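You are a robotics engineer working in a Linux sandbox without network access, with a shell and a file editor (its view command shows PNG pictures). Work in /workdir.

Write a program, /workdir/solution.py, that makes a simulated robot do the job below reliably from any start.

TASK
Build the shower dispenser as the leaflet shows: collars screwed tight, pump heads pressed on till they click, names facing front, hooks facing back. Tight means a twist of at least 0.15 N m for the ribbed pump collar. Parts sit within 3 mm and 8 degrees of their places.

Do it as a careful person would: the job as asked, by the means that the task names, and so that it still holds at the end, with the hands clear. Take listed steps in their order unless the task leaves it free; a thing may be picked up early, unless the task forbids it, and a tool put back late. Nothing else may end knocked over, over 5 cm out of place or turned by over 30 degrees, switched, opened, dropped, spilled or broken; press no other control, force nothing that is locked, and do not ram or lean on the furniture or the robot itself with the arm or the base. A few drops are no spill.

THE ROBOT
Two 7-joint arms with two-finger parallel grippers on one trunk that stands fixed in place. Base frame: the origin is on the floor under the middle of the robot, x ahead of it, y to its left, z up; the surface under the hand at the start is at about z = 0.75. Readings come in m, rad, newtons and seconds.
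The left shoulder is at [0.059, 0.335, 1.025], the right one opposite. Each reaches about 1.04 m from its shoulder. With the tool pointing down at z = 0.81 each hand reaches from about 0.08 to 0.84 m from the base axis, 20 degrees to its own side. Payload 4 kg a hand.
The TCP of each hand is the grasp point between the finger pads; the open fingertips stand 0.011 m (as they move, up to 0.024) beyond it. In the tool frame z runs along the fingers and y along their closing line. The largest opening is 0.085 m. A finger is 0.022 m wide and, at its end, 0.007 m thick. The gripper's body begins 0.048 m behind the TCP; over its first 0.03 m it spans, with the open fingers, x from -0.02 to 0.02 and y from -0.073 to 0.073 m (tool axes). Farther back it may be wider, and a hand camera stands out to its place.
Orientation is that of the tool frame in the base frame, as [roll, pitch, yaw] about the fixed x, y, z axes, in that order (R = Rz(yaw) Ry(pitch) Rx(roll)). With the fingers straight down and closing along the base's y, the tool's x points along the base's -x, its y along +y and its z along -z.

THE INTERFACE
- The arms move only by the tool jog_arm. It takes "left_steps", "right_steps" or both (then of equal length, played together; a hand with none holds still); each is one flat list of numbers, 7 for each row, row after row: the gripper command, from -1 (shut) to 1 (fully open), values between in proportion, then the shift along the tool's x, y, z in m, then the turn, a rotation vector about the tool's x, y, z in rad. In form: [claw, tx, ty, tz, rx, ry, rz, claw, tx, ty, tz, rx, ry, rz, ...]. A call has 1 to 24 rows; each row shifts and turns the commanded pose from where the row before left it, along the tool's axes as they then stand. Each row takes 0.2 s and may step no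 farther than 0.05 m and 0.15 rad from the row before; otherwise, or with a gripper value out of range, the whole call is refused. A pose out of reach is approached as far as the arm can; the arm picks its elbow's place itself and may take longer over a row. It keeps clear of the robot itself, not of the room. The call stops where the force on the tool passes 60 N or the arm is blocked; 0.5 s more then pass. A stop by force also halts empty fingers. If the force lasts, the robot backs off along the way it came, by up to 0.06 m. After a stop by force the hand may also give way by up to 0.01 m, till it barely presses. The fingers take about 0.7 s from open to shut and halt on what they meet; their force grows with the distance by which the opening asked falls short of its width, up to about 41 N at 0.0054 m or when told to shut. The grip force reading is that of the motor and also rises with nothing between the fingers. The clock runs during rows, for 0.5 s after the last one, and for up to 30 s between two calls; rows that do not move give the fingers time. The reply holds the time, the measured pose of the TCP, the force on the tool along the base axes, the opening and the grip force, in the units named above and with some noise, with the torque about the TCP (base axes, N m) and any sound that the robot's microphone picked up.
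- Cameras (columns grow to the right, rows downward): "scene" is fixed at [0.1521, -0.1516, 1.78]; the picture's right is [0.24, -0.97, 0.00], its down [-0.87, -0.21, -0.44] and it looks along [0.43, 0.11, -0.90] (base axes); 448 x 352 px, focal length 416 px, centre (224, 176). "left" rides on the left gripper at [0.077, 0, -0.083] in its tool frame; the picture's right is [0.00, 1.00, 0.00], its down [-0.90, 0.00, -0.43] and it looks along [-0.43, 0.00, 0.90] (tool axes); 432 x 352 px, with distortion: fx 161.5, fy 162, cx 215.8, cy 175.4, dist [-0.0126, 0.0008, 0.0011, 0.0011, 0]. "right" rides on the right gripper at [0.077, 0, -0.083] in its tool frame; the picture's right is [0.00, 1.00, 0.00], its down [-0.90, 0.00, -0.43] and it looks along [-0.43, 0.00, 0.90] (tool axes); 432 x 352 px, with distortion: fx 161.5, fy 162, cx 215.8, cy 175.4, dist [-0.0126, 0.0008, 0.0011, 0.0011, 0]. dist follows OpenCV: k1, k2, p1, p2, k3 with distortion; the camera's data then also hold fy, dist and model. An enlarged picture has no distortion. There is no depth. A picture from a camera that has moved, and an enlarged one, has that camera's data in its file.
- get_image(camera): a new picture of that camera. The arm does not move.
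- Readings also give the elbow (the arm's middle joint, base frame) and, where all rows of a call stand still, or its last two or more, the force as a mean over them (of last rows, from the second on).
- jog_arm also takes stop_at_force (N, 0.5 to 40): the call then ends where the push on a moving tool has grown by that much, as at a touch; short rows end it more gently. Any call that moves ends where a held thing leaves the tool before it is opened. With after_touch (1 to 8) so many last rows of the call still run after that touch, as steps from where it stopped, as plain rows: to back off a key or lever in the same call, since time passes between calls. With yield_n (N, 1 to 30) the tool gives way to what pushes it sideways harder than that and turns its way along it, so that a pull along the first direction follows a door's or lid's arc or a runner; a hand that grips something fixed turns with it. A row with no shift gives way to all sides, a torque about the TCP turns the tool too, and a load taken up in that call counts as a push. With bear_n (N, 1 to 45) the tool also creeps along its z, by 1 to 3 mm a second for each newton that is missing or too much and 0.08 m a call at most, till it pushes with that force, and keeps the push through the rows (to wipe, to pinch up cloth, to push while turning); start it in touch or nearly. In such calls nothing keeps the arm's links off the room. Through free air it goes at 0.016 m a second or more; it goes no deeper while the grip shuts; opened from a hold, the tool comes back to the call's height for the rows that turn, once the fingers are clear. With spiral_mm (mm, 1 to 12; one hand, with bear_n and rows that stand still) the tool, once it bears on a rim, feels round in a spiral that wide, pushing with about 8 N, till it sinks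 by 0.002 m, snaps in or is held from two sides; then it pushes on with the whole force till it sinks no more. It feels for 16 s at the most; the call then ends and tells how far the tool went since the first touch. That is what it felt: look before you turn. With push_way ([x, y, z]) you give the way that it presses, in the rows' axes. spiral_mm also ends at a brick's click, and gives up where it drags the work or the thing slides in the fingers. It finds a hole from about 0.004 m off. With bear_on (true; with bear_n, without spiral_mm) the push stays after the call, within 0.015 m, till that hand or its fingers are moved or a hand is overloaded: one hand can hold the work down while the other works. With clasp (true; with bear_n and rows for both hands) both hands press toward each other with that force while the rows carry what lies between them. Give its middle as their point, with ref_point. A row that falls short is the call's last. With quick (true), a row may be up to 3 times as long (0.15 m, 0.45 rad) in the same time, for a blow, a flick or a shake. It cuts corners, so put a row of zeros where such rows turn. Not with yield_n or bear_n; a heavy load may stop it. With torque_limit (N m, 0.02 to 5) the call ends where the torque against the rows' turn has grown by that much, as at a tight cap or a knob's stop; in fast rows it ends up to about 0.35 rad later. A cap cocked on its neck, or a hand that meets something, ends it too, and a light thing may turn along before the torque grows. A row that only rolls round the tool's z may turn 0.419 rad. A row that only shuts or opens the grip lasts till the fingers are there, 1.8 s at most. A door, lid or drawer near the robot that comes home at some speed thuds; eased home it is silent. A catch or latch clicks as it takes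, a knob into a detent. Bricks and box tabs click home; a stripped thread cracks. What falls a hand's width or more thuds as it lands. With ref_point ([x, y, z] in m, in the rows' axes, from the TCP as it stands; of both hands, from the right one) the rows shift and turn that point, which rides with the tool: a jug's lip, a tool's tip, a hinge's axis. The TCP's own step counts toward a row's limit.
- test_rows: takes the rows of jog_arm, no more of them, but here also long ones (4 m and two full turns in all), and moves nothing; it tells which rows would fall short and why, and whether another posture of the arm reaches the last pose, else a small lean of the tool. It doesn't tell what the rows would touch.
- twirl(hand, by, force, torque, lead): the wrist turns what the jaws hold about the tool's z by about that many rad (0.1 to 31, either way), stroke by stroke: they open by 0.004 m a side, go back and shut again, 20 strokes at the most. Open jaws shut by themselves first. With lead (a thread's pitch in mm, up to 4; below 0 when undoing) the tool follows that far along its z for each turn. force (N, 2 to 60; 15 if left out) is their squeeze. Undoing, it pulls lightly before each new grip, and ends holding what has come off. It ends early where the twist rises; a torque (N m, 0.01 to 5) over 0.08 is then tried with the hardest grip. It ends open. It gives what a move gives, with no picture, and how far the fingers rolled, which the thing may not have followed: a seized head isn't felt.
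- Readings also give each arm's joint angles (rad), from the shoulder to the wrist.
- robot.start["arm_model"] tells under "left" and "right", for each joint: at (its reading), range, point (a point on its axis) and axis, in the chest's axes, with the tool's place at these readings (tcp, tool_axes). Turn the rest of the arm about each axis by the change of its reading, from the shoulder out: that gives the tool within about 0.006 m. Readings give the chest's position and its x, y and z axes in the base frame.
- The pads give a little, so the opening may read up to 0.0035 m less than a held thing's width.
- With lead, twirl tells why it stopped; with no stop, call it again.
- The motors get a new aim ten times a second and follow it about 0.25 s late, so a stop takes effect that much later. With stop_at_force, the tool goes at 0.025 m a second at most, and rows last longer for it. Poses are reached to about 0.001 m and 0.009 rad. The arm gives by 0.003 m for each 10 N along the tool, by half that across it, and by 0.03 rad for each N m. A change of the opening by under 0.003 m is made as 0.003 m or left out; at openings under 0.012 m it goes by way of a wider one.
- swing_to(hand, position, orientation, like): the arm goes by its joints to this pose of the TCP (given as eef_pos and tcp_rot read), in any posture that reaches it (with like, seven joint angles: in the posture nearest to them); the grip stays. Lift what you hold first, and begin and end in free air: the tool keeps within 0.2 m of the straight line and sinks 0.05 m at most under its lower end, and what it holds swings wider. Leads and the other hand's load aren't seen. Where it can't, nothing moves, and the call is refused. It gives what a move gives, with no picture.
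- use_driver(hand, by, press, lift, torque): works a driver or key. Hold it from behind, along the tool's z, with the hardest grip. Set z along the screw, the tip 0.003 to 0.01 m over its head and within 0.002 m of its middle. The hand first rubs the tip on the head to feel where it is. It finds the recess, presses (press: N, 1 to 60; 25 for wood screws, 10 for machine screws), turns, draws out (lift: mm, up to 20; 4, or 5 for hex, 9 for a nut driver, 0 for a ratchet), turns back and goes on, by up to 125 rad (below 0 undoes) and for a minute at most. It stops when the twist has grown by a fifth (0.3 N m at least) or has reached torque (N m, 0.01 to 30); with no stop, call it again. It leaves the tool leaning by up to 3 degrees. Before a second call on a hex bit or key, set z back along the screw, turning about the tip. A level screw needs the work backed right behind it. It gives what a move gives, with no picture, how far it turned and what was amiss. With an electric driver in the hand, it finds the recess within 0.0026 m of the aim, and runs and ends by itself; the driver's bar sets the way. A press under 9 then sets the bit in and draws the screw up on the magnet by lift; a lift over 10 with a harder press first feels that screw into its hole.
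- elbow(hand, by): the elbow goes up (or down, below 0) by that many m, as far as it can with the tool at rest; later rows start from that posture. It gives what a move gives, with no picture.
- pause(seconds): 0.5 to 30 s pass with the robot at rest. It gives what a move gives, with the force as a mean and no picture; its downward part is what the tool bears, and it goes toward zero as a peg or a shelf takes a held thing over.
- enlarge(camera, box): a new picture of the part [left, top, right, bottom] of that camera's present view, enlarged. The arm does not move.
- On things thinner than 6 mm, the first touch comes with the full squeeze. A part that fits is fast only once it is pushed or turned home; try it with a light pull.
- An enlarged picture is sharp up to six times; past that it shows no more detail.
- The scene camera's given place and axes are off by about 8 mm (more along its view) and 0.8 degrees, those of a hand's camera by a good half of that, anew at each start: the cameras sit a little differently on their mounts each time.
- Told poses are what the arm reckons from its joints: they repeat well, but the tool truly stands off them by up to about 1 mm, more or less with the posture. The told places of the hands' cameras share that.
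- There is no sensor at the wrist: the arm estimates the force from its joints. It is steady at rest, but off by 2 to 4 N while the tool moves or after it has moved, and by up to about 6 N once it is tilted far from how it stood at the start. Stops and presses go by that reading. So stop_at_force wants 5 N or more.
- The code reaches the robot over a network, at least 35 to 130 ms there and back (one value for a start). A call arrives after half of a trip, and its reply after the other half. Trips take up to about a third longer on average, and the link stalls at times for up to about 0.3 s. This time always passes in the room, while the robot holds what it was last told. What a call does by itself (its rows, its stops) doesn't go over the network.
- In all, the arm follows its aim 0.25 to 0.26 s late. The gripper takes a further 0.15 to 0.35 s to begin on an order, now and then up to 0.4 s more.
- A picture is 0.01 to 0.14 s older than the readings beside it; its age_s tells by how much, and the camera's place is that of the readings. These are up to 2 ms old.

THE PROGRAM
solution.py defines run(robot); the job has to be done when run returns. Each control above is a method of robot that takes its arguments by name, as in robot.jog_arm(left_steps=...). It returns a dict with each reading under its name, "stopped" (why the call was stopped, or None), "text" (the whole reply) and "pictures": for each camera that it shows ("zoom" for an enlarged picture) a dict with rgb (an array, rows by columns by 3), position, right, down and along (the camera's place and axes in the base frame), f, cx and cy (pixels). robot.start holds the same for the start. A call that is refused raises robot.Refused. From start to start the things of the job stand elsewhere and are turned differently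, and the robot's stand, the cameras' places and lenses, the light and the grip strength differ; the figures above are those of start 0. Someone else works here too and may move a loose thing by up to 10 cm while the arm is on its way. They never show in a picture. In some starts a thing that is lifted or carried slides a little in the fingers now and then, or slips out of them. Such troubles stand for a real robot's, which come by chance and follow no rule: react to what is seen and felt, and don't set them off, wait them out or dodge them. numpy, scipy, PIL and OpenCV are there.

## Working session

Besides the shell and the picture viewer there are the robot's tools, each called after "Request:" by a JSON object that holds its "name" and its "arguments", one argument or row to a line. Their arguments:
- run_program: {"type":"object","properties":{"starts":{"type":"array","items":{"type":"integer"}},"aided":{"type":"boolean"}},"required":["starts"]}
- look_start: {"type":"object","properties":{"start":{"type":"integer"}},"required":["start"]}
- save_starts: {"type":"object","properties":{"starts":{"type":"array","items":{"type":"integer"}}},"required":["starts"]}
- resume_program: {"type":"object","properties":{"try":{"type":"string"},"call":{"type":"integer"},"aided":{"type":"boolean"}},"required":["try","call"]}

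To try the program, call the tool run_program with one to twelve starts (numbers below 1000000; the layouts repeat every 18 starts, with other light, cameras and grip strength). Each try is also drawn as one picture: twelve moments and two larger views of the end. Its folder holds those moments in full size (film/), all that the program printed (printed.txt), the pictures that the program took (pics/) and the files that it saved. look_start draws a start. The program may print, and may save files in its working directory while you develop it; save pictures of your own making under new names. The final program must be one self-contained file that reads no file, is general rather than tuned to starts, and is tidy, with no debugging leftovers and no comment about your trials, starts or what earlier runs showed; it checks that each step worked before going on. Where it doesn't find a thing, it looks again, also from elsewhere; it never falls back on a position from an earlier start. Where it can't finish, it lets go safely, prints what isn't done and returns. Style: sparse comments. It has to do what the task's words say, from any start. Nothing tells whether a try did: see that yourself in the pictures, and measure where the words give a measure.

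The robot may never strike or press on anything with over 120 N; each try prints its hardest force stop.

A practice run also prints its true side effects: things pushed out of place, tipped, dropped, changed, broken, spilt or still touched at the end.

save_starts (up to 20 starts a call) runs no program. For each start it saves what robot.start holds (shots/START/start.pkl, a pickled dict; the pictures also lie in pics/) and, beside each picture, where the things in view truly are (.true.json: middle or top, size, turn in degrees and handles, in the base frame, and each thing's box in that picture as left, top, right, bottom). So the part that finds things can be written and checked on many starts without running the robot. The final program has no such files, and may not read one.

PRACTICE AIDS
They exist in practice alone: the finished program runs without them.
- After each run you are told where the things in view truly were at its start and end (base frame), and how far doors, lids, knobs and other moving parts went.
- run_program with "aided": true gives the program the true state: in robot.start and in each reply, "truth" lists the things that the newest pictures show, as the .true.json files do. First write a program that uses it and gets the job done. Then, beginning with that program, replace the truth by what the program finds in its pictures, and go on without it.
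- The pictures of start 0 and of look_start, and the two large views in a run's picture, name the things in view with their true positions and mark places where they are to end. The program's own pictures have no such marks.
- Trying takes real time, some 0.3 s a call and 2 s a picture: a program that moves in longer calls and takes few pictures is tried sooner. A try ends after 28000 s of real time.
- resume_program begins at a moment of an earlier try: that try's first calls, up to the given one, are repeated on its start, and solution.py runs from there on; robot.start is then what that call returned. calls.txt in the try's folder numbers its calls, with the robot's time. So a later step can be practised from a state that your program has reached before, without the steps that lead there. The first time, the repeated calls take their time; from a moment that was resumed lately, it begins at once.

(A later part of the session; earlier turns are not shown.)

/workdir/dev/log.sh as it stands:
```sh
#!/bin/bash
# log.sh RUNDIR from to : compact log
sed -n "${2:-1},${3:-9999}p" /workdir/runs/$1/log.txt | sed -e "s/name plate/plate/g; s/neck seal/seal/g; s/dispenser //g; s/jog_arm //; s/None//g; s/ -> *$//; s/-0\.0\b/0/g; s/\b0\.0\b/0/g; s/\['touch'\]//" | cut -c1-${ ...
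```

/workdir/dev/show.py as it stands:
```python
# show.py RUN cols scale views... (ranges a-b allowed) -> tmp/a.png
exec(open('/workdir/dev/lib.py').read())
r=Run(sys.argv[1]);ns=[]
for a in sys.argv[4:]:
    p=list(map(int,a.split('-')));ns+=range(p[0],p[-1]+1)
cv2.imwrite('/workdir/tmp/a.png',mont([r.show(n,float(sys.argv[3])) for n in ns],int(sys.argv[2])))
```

```bash
cd /workdir; n=$(grep -n 'collar has slipped' runs/020_start111/log.txt | head -1 | cut -d: -f1); bash dev/log.sh 020_start111 $((n-8)) $((n+90)) 190 | grep -v -e "'T0" -e "'T-0"
```

```text
398/99   screw over -0.4
402/99 *mount_part r collar 0 t=754
402/99  *pick r collar[590.1 -244.7 760.1|0 0 0]q0.65 t=754
406/100   look_closely collar[590.3 -244.6 760.9|0 0 0]q0.83
412/101   LIH collar q0.83 [-0.4 -0.4 27.0|179.9 -0.1 -179.9] w31.2
412/101  *put r 0 t=770
413/101    >  [602.   -4.5 877.8] w0.0 F [1.9, -1.9, 1.7] ['stopped in row 14 (right hand): the held thing left the tool; the commanded pose is now the measured one']
413/101    !! aim_at the collar has slipped out w0.0 [602.0 -4.5 877.8|-179.9 0.2 -180.0]
413/101   !! put the collar has slipped out w0.0 [602.0 -4.5 877.8|-179.9 0.2 -180.0]
414/101  *search r collar  [602.   -4.5 877.8] 0.2050 t=775
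414/101   *survey r [ 462.  -144.5] [742.  135.5] 0.2050 collar t=775
423/105    spot 2.7s (collar[595.3 -37.6 761.1|0 0 0]q0.70 collar[529.5 28.0 760.3|0 0 0]q0.00 collar[740.9 91.4 760.4|0 0 0]q0.00 collar[741.7 66.5 760.4|0 0 0]q0.00 collar[539.5 130.5 760.
423/105  *pick r collar[595.3 -37.6 761.1|0 0 0]q0.70 t=787
427/106   look_closely collar[596.1 -39.9 761.6|0 0.1 0]q0.84
429/106   > 6 [596.1 -39.8 806.2] w43.2 F [0.7, -0.7, 1.6] 
430/106   !! pick the collar isn't gripped w43.2 [595.9 -39.6 837.7|179.9 0 0.1]
431/106  *search r collar  [595.9 -39.6 837.7] 0.2200 t=804
431/106   *survey r [ 455.9 -179.6] [735.9 100.4] 0.2200 collar t=804
441/110    spot 2.9s (collar[595.4 -37.6 760.9|0 0 0]q0.70 collar[517.8 -170.6 760.4|0 0 0]q0.00 collar[530.9 37.9 760.3|0 0 0]q0.00 collar[736.3 -37.9 760.4|0 0 0]q0.00 collar[530.9 -59.6 7
441/110  *pick r collar[595.4 -37.6 760.9|0 0 0]q0.60 t=822
445/111   look_closely collar[596.1 -39.8 761.6|0 0.1 0]q0.83
447/111   > 6 [596.2 -39.8 806. ] w43.2 F [1.9, -1.4, 3.1] 
448/111   !! pick the collar isn't gripped w43.2 [596.1 -39.7 838.1|180.0 0.1 0]
449/111  *search r collar  [596.1 -39.7 838.1] 0.2350 t=840
449/111   *survey r [ 456.1 -179.7] [736.1 100.3] 0.2350 collar t=840
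459/115    spot 3.1s (collar[595.5 -37.7 761.0|0 0 0]q0.65 collar[518.0 -170.5 760.4|0 0 0]q0.00 collar[503.9 -67.2 760.3|0 0 0]q0.00 collar[533.6 37.8 760.3|0 0 0]q0.00 collar[536.1 -54.7 7
459/115   *survey r [ 352.8 -544.7] [812.8 185.3] 0.2350 collar t=857
491/130  *pick r collar[595.6 -37.5 760.8|0 0 0]q0.69 t=906
495/131   look_closely collar[596.0 -39.8 761.5|0 0.1 0]q0.84
497/131   > 6 [597.4 -39.1 806.3] w43.9 F [0.6, -2.4, 1.3] 
498/131   !! pick the collar isn't gripped w43.9 [596.6 -39.5 837.5|-179.9 -0.3 0]
499/131  *search r collar  [596.6 -39.5 837.5] 0.2500 t=923
499/131   *survey r [ 456.6 -179.5] [736.6 100.5] 0.2500 collar t=923
509/135    spot 3.0s (collar[595.6 -37.8 760.8|0 0 0]q0.65 collar[503.9 -68.0 760.3|0 0 0]q0.00 collar[536.6 -57.0 760.3|0 0 0]q0.00 collar[519.9 -169.9 760.4|0 0 0]q0.00 collar[736.7 -38.1 
509/135   *survey r [ 352.8 -544.7] [812.8 185.3] 0.2500 collar t=940
541/150  *pick r collar[595.6 -37.5 761.0|0 0 0]q0.69 t=989
545/151   look_closely collar[596.2 -39.7 761.5|0 0.1 0]q0.84
547/151   > 6 [596.8 -39.9 806. ] w43.2 F [0.5, -1.7, 2.1] 
548/151   !! pick the collar isn't gripped w43.2 [596.3 -40.0 837.6|-179.9 0 0.2]
549/151  *search r collar  [596.3 -40.  837.6] 0.2650 t=1006
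549/151   *survey r [ 456.3 -180. ] [736.3 100. ] 0.2650 collar t=1006
559/155    spot 2.8s (collar[595.8 -37.7 760.9|0 0 0]q0.67 collar[538.8 -52.5 760.3|0 0 0]q0.00 collar[536.3 37.5 760.3|0 0 0]q0.00 collar[518.6 -170.7 760.4|0 0 0]q0.00 collar[736.8 -38.0 7
559/155   *survey r [ 352.8 -544.7] [812.8 185.3] 0.2650 collar t=1023
591/170    spot 14.2s (collar[595.6 -37.6 760.8|0 0 0]q0.72 collar[668.0 -204.9 750.7|0 0 0]q0.26 collar[669.5 -282.7 750.4|0 0 0]q0.24 collar[590.5 -324.5 760.7|0 0 0]q0.00 collar[516.4 -24
591/170  *pick r collar[590.4 -324.5 760.8|-0.2 0.1 0]q0.60 t=1071
594/171   look_closely collar[590.2 -324.6 761.2|-0.2 0 0]q0.85
600/172   LIH collar q0.85 [0.4 0 27.0|179.9 0.2 -180.0] w31.2
600/172  *put r 0 t=1101
603/173    base True q0.72 [542.2 26.4 794.3|0 0 -0.3]
604/174    LIH collar q0.77 [0.4 0 27.1|179.9 0.3 -180.0] w31.2
604/174   seat [541.5 26.5 844.3|0 0 -0.3]
607/174    > 6 [542.4  26.7 884.2] w31.2 F [1.5, -1.5, 2.7] 
607/174   lower_in over 12.8 off [0.3 0.2]
638/174   screw over 1.0
642/174 *mount_part r collar -1 t=1208
643/174  *search r collar  [542.7  27.5 907.6] 0.2050 t=1209
643/174   *survey r [ 402.7 -112.5] [682.7 167.5] 0.2050 collar t=1209
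652/178    spot 3.2s (collar[595.7 -37.4 761.0|0 0 0]q0.71 collar[535.2 -37.5 760.3|0 0 0]q0.00 collar[560.8 -87.1 760.3|0 0 0]q0.00 collar[525.2 57.5 760.3|0 0 0]q0.00 collar[550.2 110.0 76
652/178   *survey r [ 352.8 -544.7] [812.8 185.3] 0.2050 collar t=1224
684/193    spot 13.6s (collar[595.9 -37.5 760.6|0 0 0]q0.68 collar[668.6 -284.6 760.1|0 0 0]q0.27 collar[670.1 -207.4 750.0|0 0 0]q0.24 collar[516.7 -246.3 760.1|0 0 0]q0.00 collar[745.6 85.
684/193  *search r collar  [621.2  56.9 966.3] 0.2200 t=1272
684/193   *survey r [481.2 -83.1] [761.2 196.9] 0.2200 collar t=1272
692/197    spot 2.5s (collar[595.9 -37.5 760.9|-0.1 0 0]q0.67 collar[564.3 -47.9 760.2|0 0 0]q0.00 collar[755.4 81.6 760.2|0 0 0]q0.00 collar[543.7 9.4 760.3|0 0 0]q0.00 collar[757.9 -53.1 7
692/197   *survey r [ 352.8 -544.7] [812.8 185.3] 0.2200 collar t=1298
722/212    spot 13.3s (collar[595.8 -37.4 760.8|0 0 0]q0.67 collar[668.9 -282.7 750.7|0 0 0]q0.27 collar[664.7 -204.5 760.4|0 0 0]q0.24 collar[755.2 82.4 760.2|0 0 0]q0.00 collar[515.9 -244.
722/212  *search r collar  [617.6  53.1 979.8] 0.2350 t=1343
722/212   *survey r [477.6 -86.9] [757.6 193.1] 0.2350 collar t=1343
730/216    spot 2.2s (collar[595.7 -37.4 761.0|-0.1 0 0]q0.65 collar[564.2 -46.9 760.2|0 0 0]q0.00 collar[745.9 84.8 760.2|0 0 0]q0.00 collar[757.7 -52.1 760.3|0 0 0]q0.00 collar[757.6 138.1
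730/216   *survey r [ 352.8 -544.7] [812.8 185.3] 0.2350 collar t=1369
760/231    spot 13.3s (collar[595.8 -37.4 760.8|0 0 0]q0.70 collar[669.0 -283.5 750.5|0 0 0]q0.28 collar[668.6 -204.6 750.4|0 0 0]q0.26 collar[517.0 -246.5 760.3|0 0 0]q0.00 collar[754.9 82.
760/231  *search r collar  [612.5  49.  994.8] 0.2500 t=1414
760/231   *survey r [472.5 -91. ] [752.5 189. ] 0.2500 collar t=1414
768/235    spot 2.6s (collar[595.6 -37.3 761.1|-0.1 0 0]q0.65 collar[555.0 116.5 760.3|0 0 0]q0.00 collar[563.8 -45.3 760.2|0 0 0]q0.00 collar[746.1 85.0 760.2|0 0 0]q0.00 collar[744.2 -36.3
768/235   *survey r [ 352.8 -544.7] [812.8 185.3] 0.2500 collar t=1439
800/250    spot 13.6s (collar[595.7 -37.5 761.0|0 0 0]q0.68 collar[668.6 -204.6 750.3|0 0 0]q0.26 collar[669.5 -282.7 750.5|0 0 0]q0.24 collar[516.8 -246.3 760.6|0 0 0]q0.00 collar[770.3 82.
800/250  *search r collar  [ 607.9   46.5 1009.2] 0.2650 t=1487
800/250   *survey r [467.9 -93.5] [747.9 186.5] 0.2650 collar t=1487
808/254    spot 2.3s (collar[595.5 -37.4 761.1|-0.1 0 0]q0.67 collar[563.7 -42.6 760.3|0 0 0]q0.00 collar[745.9 84.9 760.2|0 0 0]q0.00 collar[741.6 66.3 760.4|0 0 0]q0.00 collar[730.1 -38.7 
808/254   *survey r [ 352.8 -544.7] [812.8 185.3] 0.2650 collar t=1513
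838/269    spot 13.0s (collar[595.7 -37.5 760.9|0 0 0]q0.69 collar[668.1 -204.9 750.4|0 0 0]q0.24 collar[670.2 -282.8 760.5|0 0 0]q0.23 collar[755.1 80.9 760.3|0 0 0]q0.00 collar[516.8 -324.
838/269  !! mount_part a collar can't be fitted w84.8 [600.8 41.2 1025.8|-180.0 0.2 179.8]
```

View /workdir/runs/020_start111/film.png

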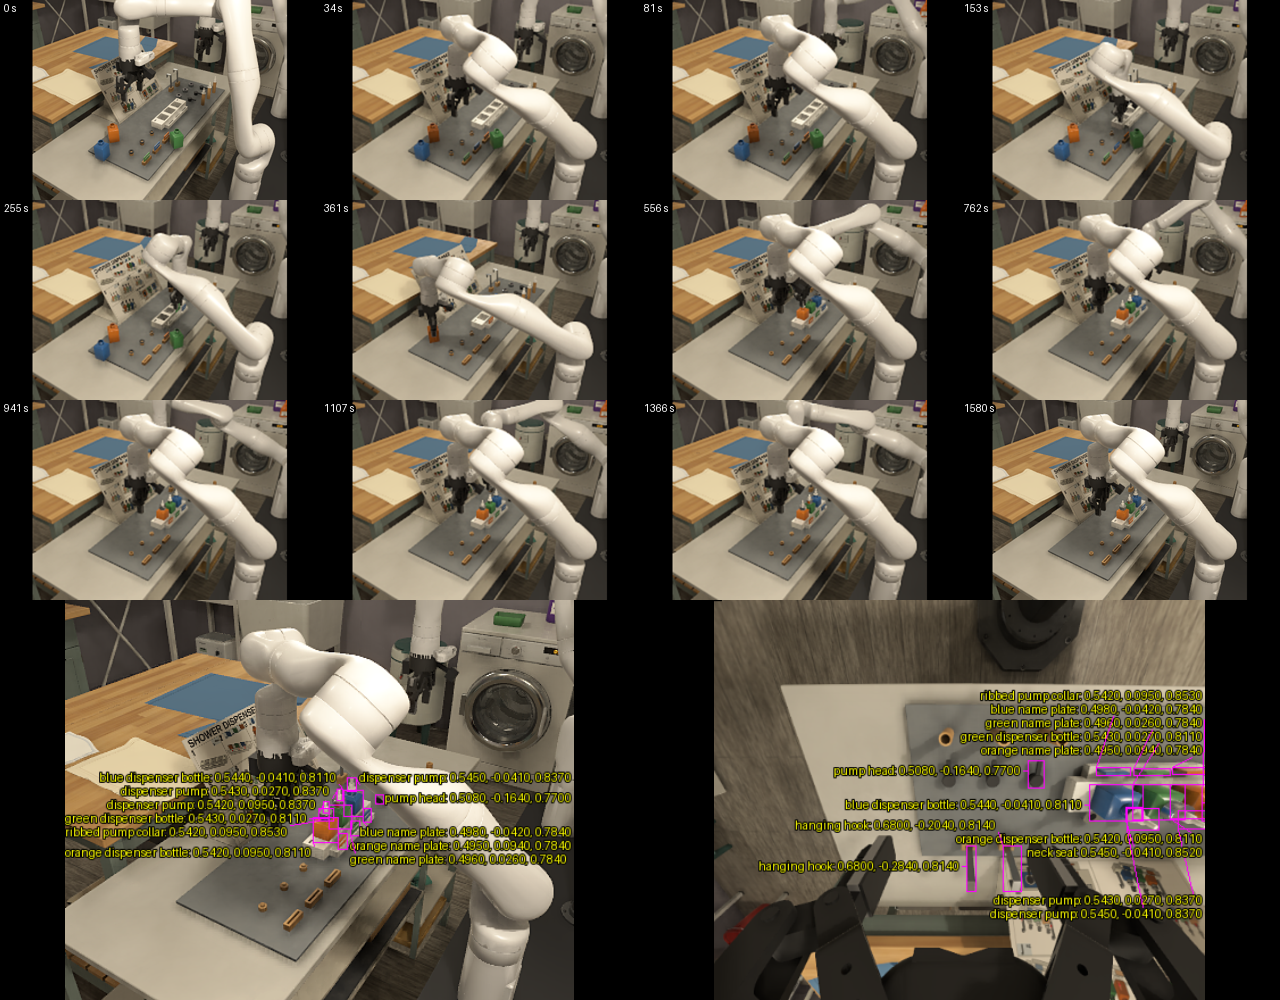

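```bash
cd /workdir && python3 dev/show.py 020_start111 3 1.3 101 103 105 && sed -n '/^def gripper_boxes/,/^$/p;/^def finger_reach/,/^$/p' src/*.py; sed -n '/^class Shape/,$p' src/a_geometry.py
```

```text
def finger_reach(opening):
    return np.interp(opening / MM, [0, 15, 30, 50, 70, 85], [24, 24.5, 23.6, 21, 16.1, 11]) * MM

def gripper_boxes(opening):
    inner, tip = opening / MM / 2, finger_reach(opening) / MM
    half = [(-11, 11, inner, inner + 7, tip - 38, tip), (-8, 8, inner + 7, inner + 14, tip - 38, tip - 7),
            (-14, 14, inner + 2, inner + 24, tip - 52, tip - 36),
            (-20, 20, inner + 4, max(inner + 31, 58), -80, tip - 48)]
    mirrored = [(x0, x1, -y1, -y0, z0, z1) for x0, x1, y0, y1, z0, z1 in half]
    return half + mirrored + [(-20, 20, -40, 40, -78, -48), (-40, 40, -40, 40, -160, -78)]

class Shape:
    """Convex solids and the edges they show, given in mm.

    boxes: (x0, x1, y0, y1, z0, z1); cones: (r0, z0, r1, z1); rings: (r, z); frames: (x0, x1, y0, y1, z);
    lines: pairs of points; fillers: boxes that hide things but show no edges of their own.
    """

    def __init__(self, boxes=(), cones=(), rings=(), frames=(), lines=(), fillers=(), spacing=2.0):
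        self.spacing = spacing
        self.cones = np.reshape(cones, (-1, 4)) * MM
        lines = list(lines)
        for x0, x1, y0, y1, z0, z1 in boxes:
            frames = [*frames, (x0, x1, y0, y1, z0), (x0, x1, y0, y1, z1)]
            lines += [((x, y, z0), (x, y, z1)) for x in (x0, x1) for y in (y0, y1)]
        for x0, x1, y0, y1, z in frames:
            lines += [((x, y0, z), (x, y1, z)) for x in (x0, x1)] + [((x0, y, z), (x1, y, z)) for y in (y0, y1)]
        edges = [self.along(np.multiply(a, MM), np.multiply(b, MM)) for a, b in lines]
        for r, z in rings:
            a = np.linspace(0, 2 * np.pi, 4 * max(3, round(1.6 * r / spacing)), endpoint=False)
            edges.append(np.c_[r * MM * np.cos(a), r * MM * np.sin(a), z * MM + 0 * a, -np.sin(a), np.cos(a), 0 * a])
        self.edges = np.vstack(edges) if edges else np.zeros((0, 6))

        self.solids = []
        for box in np.reshape([*boxes, *fillers], (-1, 6)) * MM:
            self.solids.append((np.vstack([-np.eye(3), np.eye(3)]), np.r_[-box[::2], box[1::2]]))
        a = np.linspace(0, 2 * np.pi, 16, endpoint=False)
        for r0, z0, r1, z1 in self.cones:
            sides = unit(np.c_[np.cos(a), np.sin(a), 0 * a + (r0 - r1) / (z1 - z0)])
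            reach = 0.98 * r0 * np.hypot(*sides[0, :2]) + sides[:, 2] * z0
            self.solids.append((np.vstack([sides, -Z, Z]), np.r_[reach, -z0, z1]))

        self.cloud = np.vstack([self.edges[:, :3]] + [self.outline(d)[:, :3] for d in (X, Y)])
        if len(self.cloud):
            self.middle = (self.cloud.min(0) + self.cloud.max(0)) / 2
            self.radius = np.linalg.norm(self.cloud - self.middle, axis=1).max()

    def along(self, a, b):
        length = np.linalg.norm(b - a)
        n = max(1, round(length / (self.spacing * MM)))
        return np.c_[a + np.outer((np.arange(n) + 0.5) / n, b - a), np.tile((b - a) / length, (n, 1))]

    def outline(self, eye):
        edges = [np.zeros((0, 6))]
        distance, bearing = np.hypot(*eye[:2]) + 1e-9, np.arctan2(eye[1], eye[0])
        for r0, z0, r1, z1 in self.cones:
            cosine = (r0 + (r1 - r0) * (eye[2] - z0) / (z1 - z0)) / distance
            if abs(cosine) < 1:
                for a in bearing + np.arccos(cosine) * np.array([-1, 1]):
                    out = np.array([np.cos(a), np.sin(a), 0])
                    edges.append(self.along(r0 * out + z0 * Z, r1 * out + z1 * Z))
        return np.vstack(edges)

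    def hides(self, points, eye, margin=-0.15 * MM):
        hidden = np.zeros(len(points), bool)
        for normals, offsets in self.solids:
            room = offsets + margin - points @ normals.T
            rate = (eye - points) @ normals.T
            at = room / np.where(abs(rate) < 1e-12, 1e-12, rate)
            enter = np.where(rate <= -1e-12, at, 0).max(1).clip(0)
            hidden |= enter < np.where(rate > -1e-12, at, 1).min(1).clip(None, 1)
        return hidden

    def gap(self, points):
        """About how far each point is outside the shape."""
        return np.min([(points @ normals.T - offsets).max(1) for normals, offsets in self.solids], axis=0)

    def seen_from(self, eye):
        edges = np.vstack([self.edges, self.outline(eye)])
        return edges[~self.hides(edges[:, :3], eye)]


def finger_reach(opening):
    return np.interp(opening / MM, [0, 15, 30, 50, 70, 85], [24, 24.5, 23.6, 21, 16.1, 11]) * MM


def gripper_boxes(opening):
    inner, tip = opening / MM / 2, finger_reach(opening) / MM
    half = [(-11, 11, inner, inner + 7, tip - 38, tip), (-8, 8, inner + 7, inner + 14, tip - 38, tip - 7),
            (-14, 14, inner + 2, inner + 24, tip - 52, tip - 36),
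            (-20, 20, inner + 4, max(inner + 31, 58), -80, tip - 48)]
    mirrored = [(x0, x1, -y1, -y0, z0, z1) for x0, x1, y0, y1, z0, z1 in half]
    return half + mirrored + [(-20, 20, -40, 40, -78, -48), (-40, 40, -40, 40, -160, -78)]
```

View /workdir/tmp/a.png

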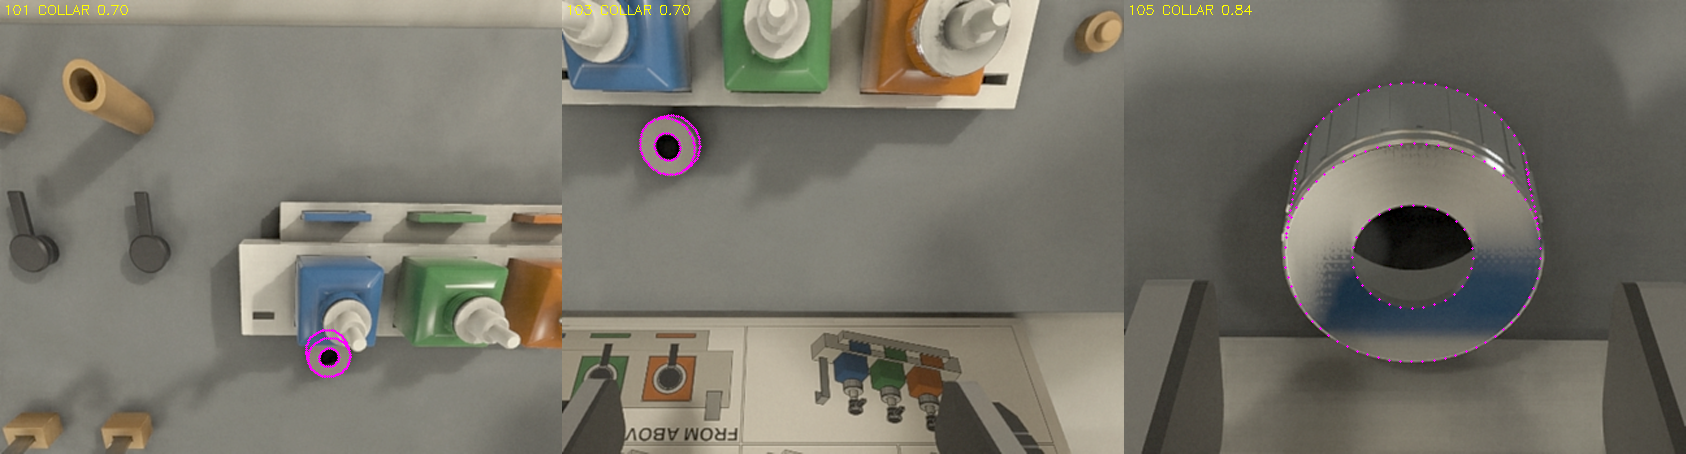

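```bash
cd /workdir && ls runs/020_start111/film | head -30; ls runs/020_start111/pics | head -5; ls runs | head -30; python3 - <<'E'
import cv2,glob
f=sorted(glob.glob('/workdir/runs/020_start111/film/*'))
for x in f[:2]+f[-2:]: print(x,cv2.imread(x).shape)
E
```

```text
00_0s.png
01_34s.png
02_81s.png
03_153s.png
04_255s.png
05_361s.png
06_556s.png
07_762s.png
08_941s.png
09_1107s.png
10_1366s.png
11_1580s.png
000_left.json
000_left.png
000_right.json
000_right.png
000_scene.json
002_start1
003_start0
004_start1
005_start1
006_start1
007_start1
008_start1
009_start19
009_start23
009_start25
010_start19
010_start23
010_start25
011_start19
012_start19
013_start11
014_start21
014_start24
014_start28
014_start29
014_start36
014_start37
015_start28
016_start38
016_start39
016_start40
016_start41
016_start42
016_start43
016_start44
/workdir/runs/020_start111/film/00_0s.png (400, 640, 3)
/workdir/runs/020_start111/film/01_34s.png (400, 640, 3)
/workdir/runs/020_start111/film/10_1366s.png (400, 640, 3)
/workdir/runs/020_start111/film/11_1580s.png (400, 640, 3)
```

```bash
cd /workdir && cat dev/build.py; cat dev/mock.py; sed -n '/^class View/,/^def fit/p' src/c_vision.py | head -120
```

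```text
import glob,sys
s=''.join(open(f).read() for f in sorted(glob.glob('/workdir/src/*.py')))
if 'final' not in sys.argv: s+=open('/workdir/dev/tail.py').read()
for f in sys.argv[1:]:
    if f!='final': s+=open(f).read()
compile(s,'s','exec');open('/workdir/solution.py','w').write(s)
# kinematic mock: checks control flow, row limits and clearances with vision replaced by the truth
# usage: mock.py LAYOUT[:kindword:seed] ...   (kindword: that kind is dropped once on its way)
exec(open('/workdir/dev/plan_test.py').read())
import copy,warnings;warnings.simplefilter('ignore')
class Mock:
    class Refused(Exception): pass
    def __init__(s,n,drop=None,seed=0):
        s.w=scene(n);s.r=dict(Rob(n).start);s.r.pop('pictures',None);s.start=dict(s.r);s.calls=0;s.pics=0;s.held={};s.worst={};s.where='';s.rows=0;s.hs={}
        s.T={h:frame(s.r[h+'_eef_pos'],Rotation.from_euler('xyz',s.r[h+'_tcp_rot']).as_matrix()) for h in('left','right')};s.open={'left':.085,'right':.085};s.spin=0
        s.drop=drop;s.rng=np.random.default_rng(int(seed));s.carry=0;s.skip=s.rng.integers(2);s.homes=[(p.kind,p.pose[:3,3].copy()) for p in s.w.parts if p.rest.holder]
    def contact(s,h):
        if h in s.held:
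            p,hold=s.held[h];P=s.T[h]@hold;b=apply(inverse(s.w.left.base),P[:3,3])
            if abs(b[1])<.125 and abs(b[0])<.06: return b[2]<p.kind.seat[2]+(.008 if p.kind is COLLARS else 0)
            if any(k is p.kind and np.linalg.norm((P[:3,3]-a)[:2])<.004 for k,a in s.homes): return P[2,3]<.76+p.kind.stored.height
            return apply(P,p.kind.shape.cloud)[:,2].min()<.7605
        if s.open[h]<.005:
            tip=s.T[h][:3,3]-Z*.024
            return tip[2]<.794 or any(p.kind.shape.gap(apply(inverse(p.pose),tip[None]))<0 for p in s.w.parts)
    def land(s,p):
        for i in range(999):
            rest=(p.kind.lying or [p.kind.standing]);rest=rest[s.rng.integers(len(rest))];A=turn(Z*s.rng.uniform(0,7))@rest.axes
            P=frame([*(p.middle[:2]+s.rng.normal(0,.02+i*.001,2)-(A@p.kind.shape.middle)[:2]),.76+rest.height],A)
            if s.w.clearance(s.w.left,apply(P,p.kind.shape.cloud),p)>.003: break
        p.pose,p.rest=P,rest;print('  dropped',p,desc(P))
    def jog_arm(s,left_steps=None,right_steps=None,**o):
        h='left' if left_steps else 'right';rows=np.reshape(left_steps or right_steps,(-1,7));s.calls+=1;stop=None;s.r['heard']=''
        assert len(rows)<=24
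        for r in rows:
            s.rows+=1
            assert np.linalg.norm(r[1:4])<=.05 and (np.linalg.norm(r[4:])<=.15 or np.linalg.norm(r[1:6])<1e-6 and abs(r[6])<=.419),r
            want=(r[0]+1)*.0425;T=s.T[h]
            if h in s.held and want>s.open[h]:
                p=s.held.pop(h)[0];s.spin=0 if s.spin>15.7 else s.spin;s.carry=0
                if s.where.startswith('put_down'): print('  put down',p,desc(p.pose),'tool',desc(T))
            if h not in s.held:
                was=s.open[h];s.open[h]=want
                if want<.019 and was>want:
                    for p in s.w.parts:
                        if p.kind.shape.gap(apply(inverse(p.pose),apply(T,[[x,y,z] for z in np.arange(0,.0235,.001) for x in np.arange(-.011,.012,.002) for y in ((0,) if p.kind is not HOOKS else (-.012,0,.012))]))).min()<0: s.held[h]=(p,inverse(T)@p.pose);s.open[h]=p.kind.grasps[0].width
            if 'torque_limit' in o:
                s.spin+=r[6]
                if s.spin>15.7+o['torque_limit']: stop='torque';break
            for k in range(8):
                if 'stop_at_force' in o and np.linalg.norm(r[4:])<1e-6:
                    s.T[h]=shifted(T,T[:3,:3]@r[1:4]*(k+1)/8)
                    if s.contact(h): stop='touch';s.r['heard']='snap' if o['stop_at_force']>20 else '';break
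            if not stop: s.T[h]=T@frame(r[1:4],turn(r[4:]))
            pts=apply(s.T[h],gripper_points(s.open[h]))
            if h in s.held:
                p,hold=s.held[h];p.pose=s.T[h]@hold
                if 'stop_at_force' not in o and 'bear_n' not in o and not s.where.startswith(('lower','pick','screw')): pts=np.vstack([pts,p.cloud])
                s.carry+=s.where.startswith('travel')
                if s.where.startswith('travel'): s.hs.setdefault(p.kind.name.split()[-1],[]).append((p.cloud[:,2].min()-.76,p.middle[0]))
                if s.drop and p.kind.name.endswith(s.drop) and s.carry==9:
                    s.carry+=1;s.skip-=1
                    if s.skip<0: s.drop=None;s.land(p);del s.held[h];s.open[h]=want;s.carry=0;stop='it has left the tool'
            H=getattr(s.w,h);key=(s.where,'REACH');s.worst[key]=min(s.worst.get(key,1),.738-np.linalg.norm(s.T[h][:3,3]-.3095*s.T[h][:3,2]-H.shoulder)+.012*s.where.startswith('trav'))
            key=(s.where,'FLOOR');s.worst[key]=min(s.worst.get(key,1),apply(s.T[h],gripper_points(s.open[h]))[:,2].min()-.76)
            for q,(sh,at) in zip([str(p) for p in s.w.parts]+['base','sheet'],s.w.obstacles(s.w.left)):
                if h in s.held and at is s.held[h][0].pose: continue
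                g=sh.gap(apply(inverse(at),pts)).min();key=(s.where,q.split()[-1]);s.worst[key]=min(s.worst.get(key,1),g)
            if stop:break
        for h in s.T:
            s.r[h+'_eef_pos']=s.T[h][:3,3].copy();s.r[h+'_tcp_rot']=Rotation.from_matrix(s.T[h][:3,:3]).as_euler('xyz');s.r[h+'_opening']=s.open[h]
            H=s.w.left if h=='left' else s.w.right;s.r[h+'_joint angles']=[0]*6+[2.5-H.side*H.attitude(s.T[h])[1]]
        s.r['right_ft_torque']=[0,0,.13+max(0,s.spin-15.7)]
        return dict(s.r,stopped=stop,text='')
    def pause(s,seconds): return dict(s.r,stopped=None,text='')
    def enlarge(s,camera,box):
        s.pics+=1;C=s.T[camera]@Hand.CAMERA
        return dict(s.r,pictures=dict(zoom=dict(rgb=np.random.randint(90,110,(88,108,3),np.uint8),position=C[:3,3],right=C[:3,0],down=C[:3,1],along=C[:3,2],f=40,cx=54,cy=44)))
def fit(shape,pose,*a,**k): return M.w.left.base.copy() if shape is BASE else pose
def support(*a,**k): return .8
def colour_share(*a,**k): return 1
def candidates(*a,**k): return [(1,M.w.left.base.copy())]
def held_pose(kind,hold,view): return hold,.8
def spot(kind,level,views,low,high,colour=None,others=(),*a,**k):
    return [copy.copy(p) for p in M.w.parts if p.kind is kind and p.colour==colour and (p.middle[:2]>low).all() and (p.middle[:2]<high).all() and not any(sh is kind.shape and np.linalg.norm((at-p.pose)[:3,3])<.012 for sh,at in others)]
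lettering=lambda *a:(-1,.025)
Job.read_leaflet=lambda s,h:('orange','green','blue')
def tag(n):
    f=getattr(Job,n)
    def w(s,*a,**k):
        old=M.where;p=next((x for x in a if isinstance(x,Part)),a[0].part);M.where=n+' '+(p.kind.name.split()[-1] if p else '')
        try:return f(s,*a,**k)
        finally:M.where=old
    setattr(Job,n,w)
for n in('travel','pick','put','lower_in','screw','press','put_down','calibrate'):tag(n)
for a in sys.argv[1:]:
    a=a.split(':');M=Mock(int(a[0]),*a[1:]);t=time.time();run(M)
    print('  heights',{k:(len(v),int(1000*np.median(np.array(v)[:,0])),int(1000*np.min(np.array(v)[:,1]))) for k,v in M.hs.items()})
    print(a,'calls',M.calls,'rows',M.rows,'pics',M.pics,'%.0fs'%(time.time()-t),{' / '.join(k):round(v*1000) for k,v in M.worst.items() if v<(.012 if k[0].startswith('trav') else .002) and not(k[0].startswith(('press','calib')) and v>-.001)},flush=True)
class View:
    """An undistorted picture. mount is the camera's error (shift, turn), shared with its hand."""

    def __init__(self, picture, mount, tool, opening):
        self.rgb = picture["rgb"]
        self.smooth = cv2.GaussianBlur(self.rgb.astype(np.float32), (0, 0), 0.9)
        self.f, self.centre = picture["f"], np.array([picture["cx"], picture["cy"]]) - 0.5
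        u, _, v = np.linalg.svd(np.c_[picture["right"], picture["down"], picture["along"]])
        self.told = frame(picture["position"], u @ v)
        self.mount, self.tool = mount, tool
        self.fingers = Shape(fillers=gripper_boxes(opening))
        gx, gy = (cv2.Sobel(self.smooth, cv2.CV_32F, *d) / 8 for d in ((1, 0), (0, 1)))
        doubled = np.dstack([(gx * gx - gy * gy).mean(2), 2 * (gx * gy).mean(2)])
        power = np.linalg.norm(doubled, axis=2, keepdims=True)
        self.faint = max(1.5, 2.5 * np.sqrt(np.percentile(power, 40)))
        self.directions = doubled / (power + self.faint ** 2)
        self.fields = {}
        self.busy = cv2.blur(np.linalg.norm(self.directions, axis=2), (9, 9))
        greys = self.smooth[np.ptp(self.smooth, axis=2) < 0.25 * self.smooth.max(2)]
        cast = unit(np.median(greys, axis=0) + 1) * 3 ** 0.5 if len(greys) > 2000 else 1
        self.hue, self.saturation, self.value = cv2.split(
            cv2.cvtColor(np.float32(self.smooth / cast / 255), cv2.COLOR_RGB2HSV))
        self.tinted = {colour: self.tint(colour, COLOURS[colour][2]) for colour in COLOURS}

    def tint(self, colour, saturation):
        low, high, _ = COLOURS[colour]
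        return np.float32((self.hue > low) & (self.hue < high) & (self.saturation > saturation) & (self.value > 0.08))

    def filled(self, colour, point):
        """Where the colour shows, with holes up to a bottle neck's width near the point filled in."""
        size = int(0.022 / self.pixel_size(point)) | 1
        return cv2.morphologyEx(self.tinted[colour], cv2.MORPH_CLOSE, np.ones((size, size)))

    def edge_field(self, reach):
        """For eight ways that an edge may run: how clearly one passes within so many pixels."""
        if reach not in self.fields:
            angles = np.arange(8) * np.pi / 4
            field = np.float32([self.directions @ (np.cos(a), np.sin(a)) for a in angles]).clip(0) ** 2
            disc = cv2.getStructuringElement(cv2.MORPH_ELLIPSE, (2 * reach + 1,) * 2)
            field = np.array([cv2.dilate(layer, disc) for layer in field])
            field -= 0.6 * np.array([cv2.blur(layer, (4 * reach + 7,) * 2) for layer in field])
            field[:, [0, -1]] = field[:, :, [0, -1]] = np.nan
            self.fields[reach] = field
        return self.fields[reach]

    @property
    def camera(self):
        return self.told @ frame(self.mount[:3], turn(self.mount[3:]))

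    def project(self, points):
        local = apply(inverse(self.camera), points)
        return local[..., :2] / np.maximum(local[..., 2:], 1e-3) * self.f + self.centre

    def on_level(self, pixels, height):
        camera = self.camera
        rays = np.c_[(np.reshape(pixels, (-1, 2)) - self.centre) / self.f, np.ones(np.size(pixels) // 2)]
        rays = rays @ camera[:3, :3].T
        return camera[:3, 3] + rays * ((height - camera[2, 3]) / np.minimum(rays[:, 2], -1e-3))[:, None]

    def shows(self, points, margin=0.3 * MM):
        pixels = self.project(points)
        inside = ((pixels > 2) & (pixels < np.array(self.rgb.shape[1::-1]) - 3)).all(-1)
        to_tool = inverse(self.tool)
        return inside & ~self.fingers.hides(apply(to_tool, points), apply(to_tool, self.camera[:3, 3]), margin)

    def pixel_size(self, point):
        return max(apply(inverse(self.camera), point)[2], 0.02) / self.f

    def read(self, image, points):
        return sample(image, self.project(points)[None])[0]

    def edges_of(self, shape, pose, floor=-np.inf, others=(), anywhere=False):
        """The shape's edge points in sight (in its own frame) and the picture's normals there."""
        eye = self.camera[:3, 3]
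        edges = shape.seen_from(apply(inverse(pose), eye))
        points = apply(pose, edges[:, :3])
        keep = points[:, 2] > floor
        if not anywhere:
            keep &= self.shows(points)
        for other, at in others:
            keep &= ~other.hides(apply(inverse(at), points), apply(inverse(at), eye), -0.5 * MM)
        tangents = self.project(points + MM * edges[:, 3:] @ pose[:3, :3].T) - self.project(points)
        keep &= np.linalg.norm(tangents, axis=1) > 0.15 * MM / self.pixel_size(pose[:3, 3])
        return edges[keep, :3], unit(tangents[keep, ::-1] * [1, -1])

    def nearest_edges(self, pixels, normals, reach):
        """How far along each normal the likeliest edge lies, and how clear it is (0 to 1)."""
        steps = np.arange(-np.ceil(reach) - 1, np.ceil(reach) + 1.1, 0.5)
        line = pixels[:, None] + steps[:, None] * normals[:, None]
        aside = 1.5 * (normals[:, ::-1] * [1, -1])[:, None]
        left, middle, right = (sample(self.smooth, line + k * aside) for k in (-1, 0, 1))
        mean = (left + middle + right) / 3
        across = np.sqrt(((mean[:, 2:] - mean[:, :-2]) ** 2).mean(2))
        lengthwise = np.sqrt(((right - left)[:, 1:-1] ** 2).mean(2)) / 3
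        a, b, c = across[:, :-2], across[:, 1:-1], across[:, 2:]
        clear = b ** 2 / (b ** 2 + self.faint ** 2 + (2.5 * lengthwise[:, 1:-1]) ** 2) * ((b >= a) & (b > c))
        steps = steps[2:-2]
        best = np.argmax(clear * b ** 0.3 * np.exp(-(steps / reach) ** 2), axis=1)
        a, b, c, clear = (v[np.arange(len(best)), best] for v in (a, b, c, clear))
        return steps[best] + 0.25 * np.clip((a - c) / np.minimum(a - 2 * b + c, -1e-6), -2, 2), clear


def sample(image, pixels):
    pixels = np.clip(pixels, -10, 2000).astype(np.float32)
    return cv2.remap(image, pixels[..., 0], pixels[..., 1], cv2.INTER_LINEAR, borderMode=cv2.BORDER_REPLICATE)


def both_ways(normals):
    """Weights for the edges that run mainly one way and for those across them: one long line is no match."""
    return (normals @ np.linalg.eigh(normals.T @ normals)[1]) ** 2


def balanced(total, count):
    count = count + 1e-9
    return np.prod((total.clip(0) / count) ** (0.2 + 0.6 * count / count.sum(-1, keepdims=True)), axis=-1)


def support(shape, pose, views, floor=-np.inf, others=()):
    """The share of the shape's edges that the pictures bear out; less if little of it is in sight."""
    total, count, possible = np.zeros(2), np.zeros(2), 0
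```

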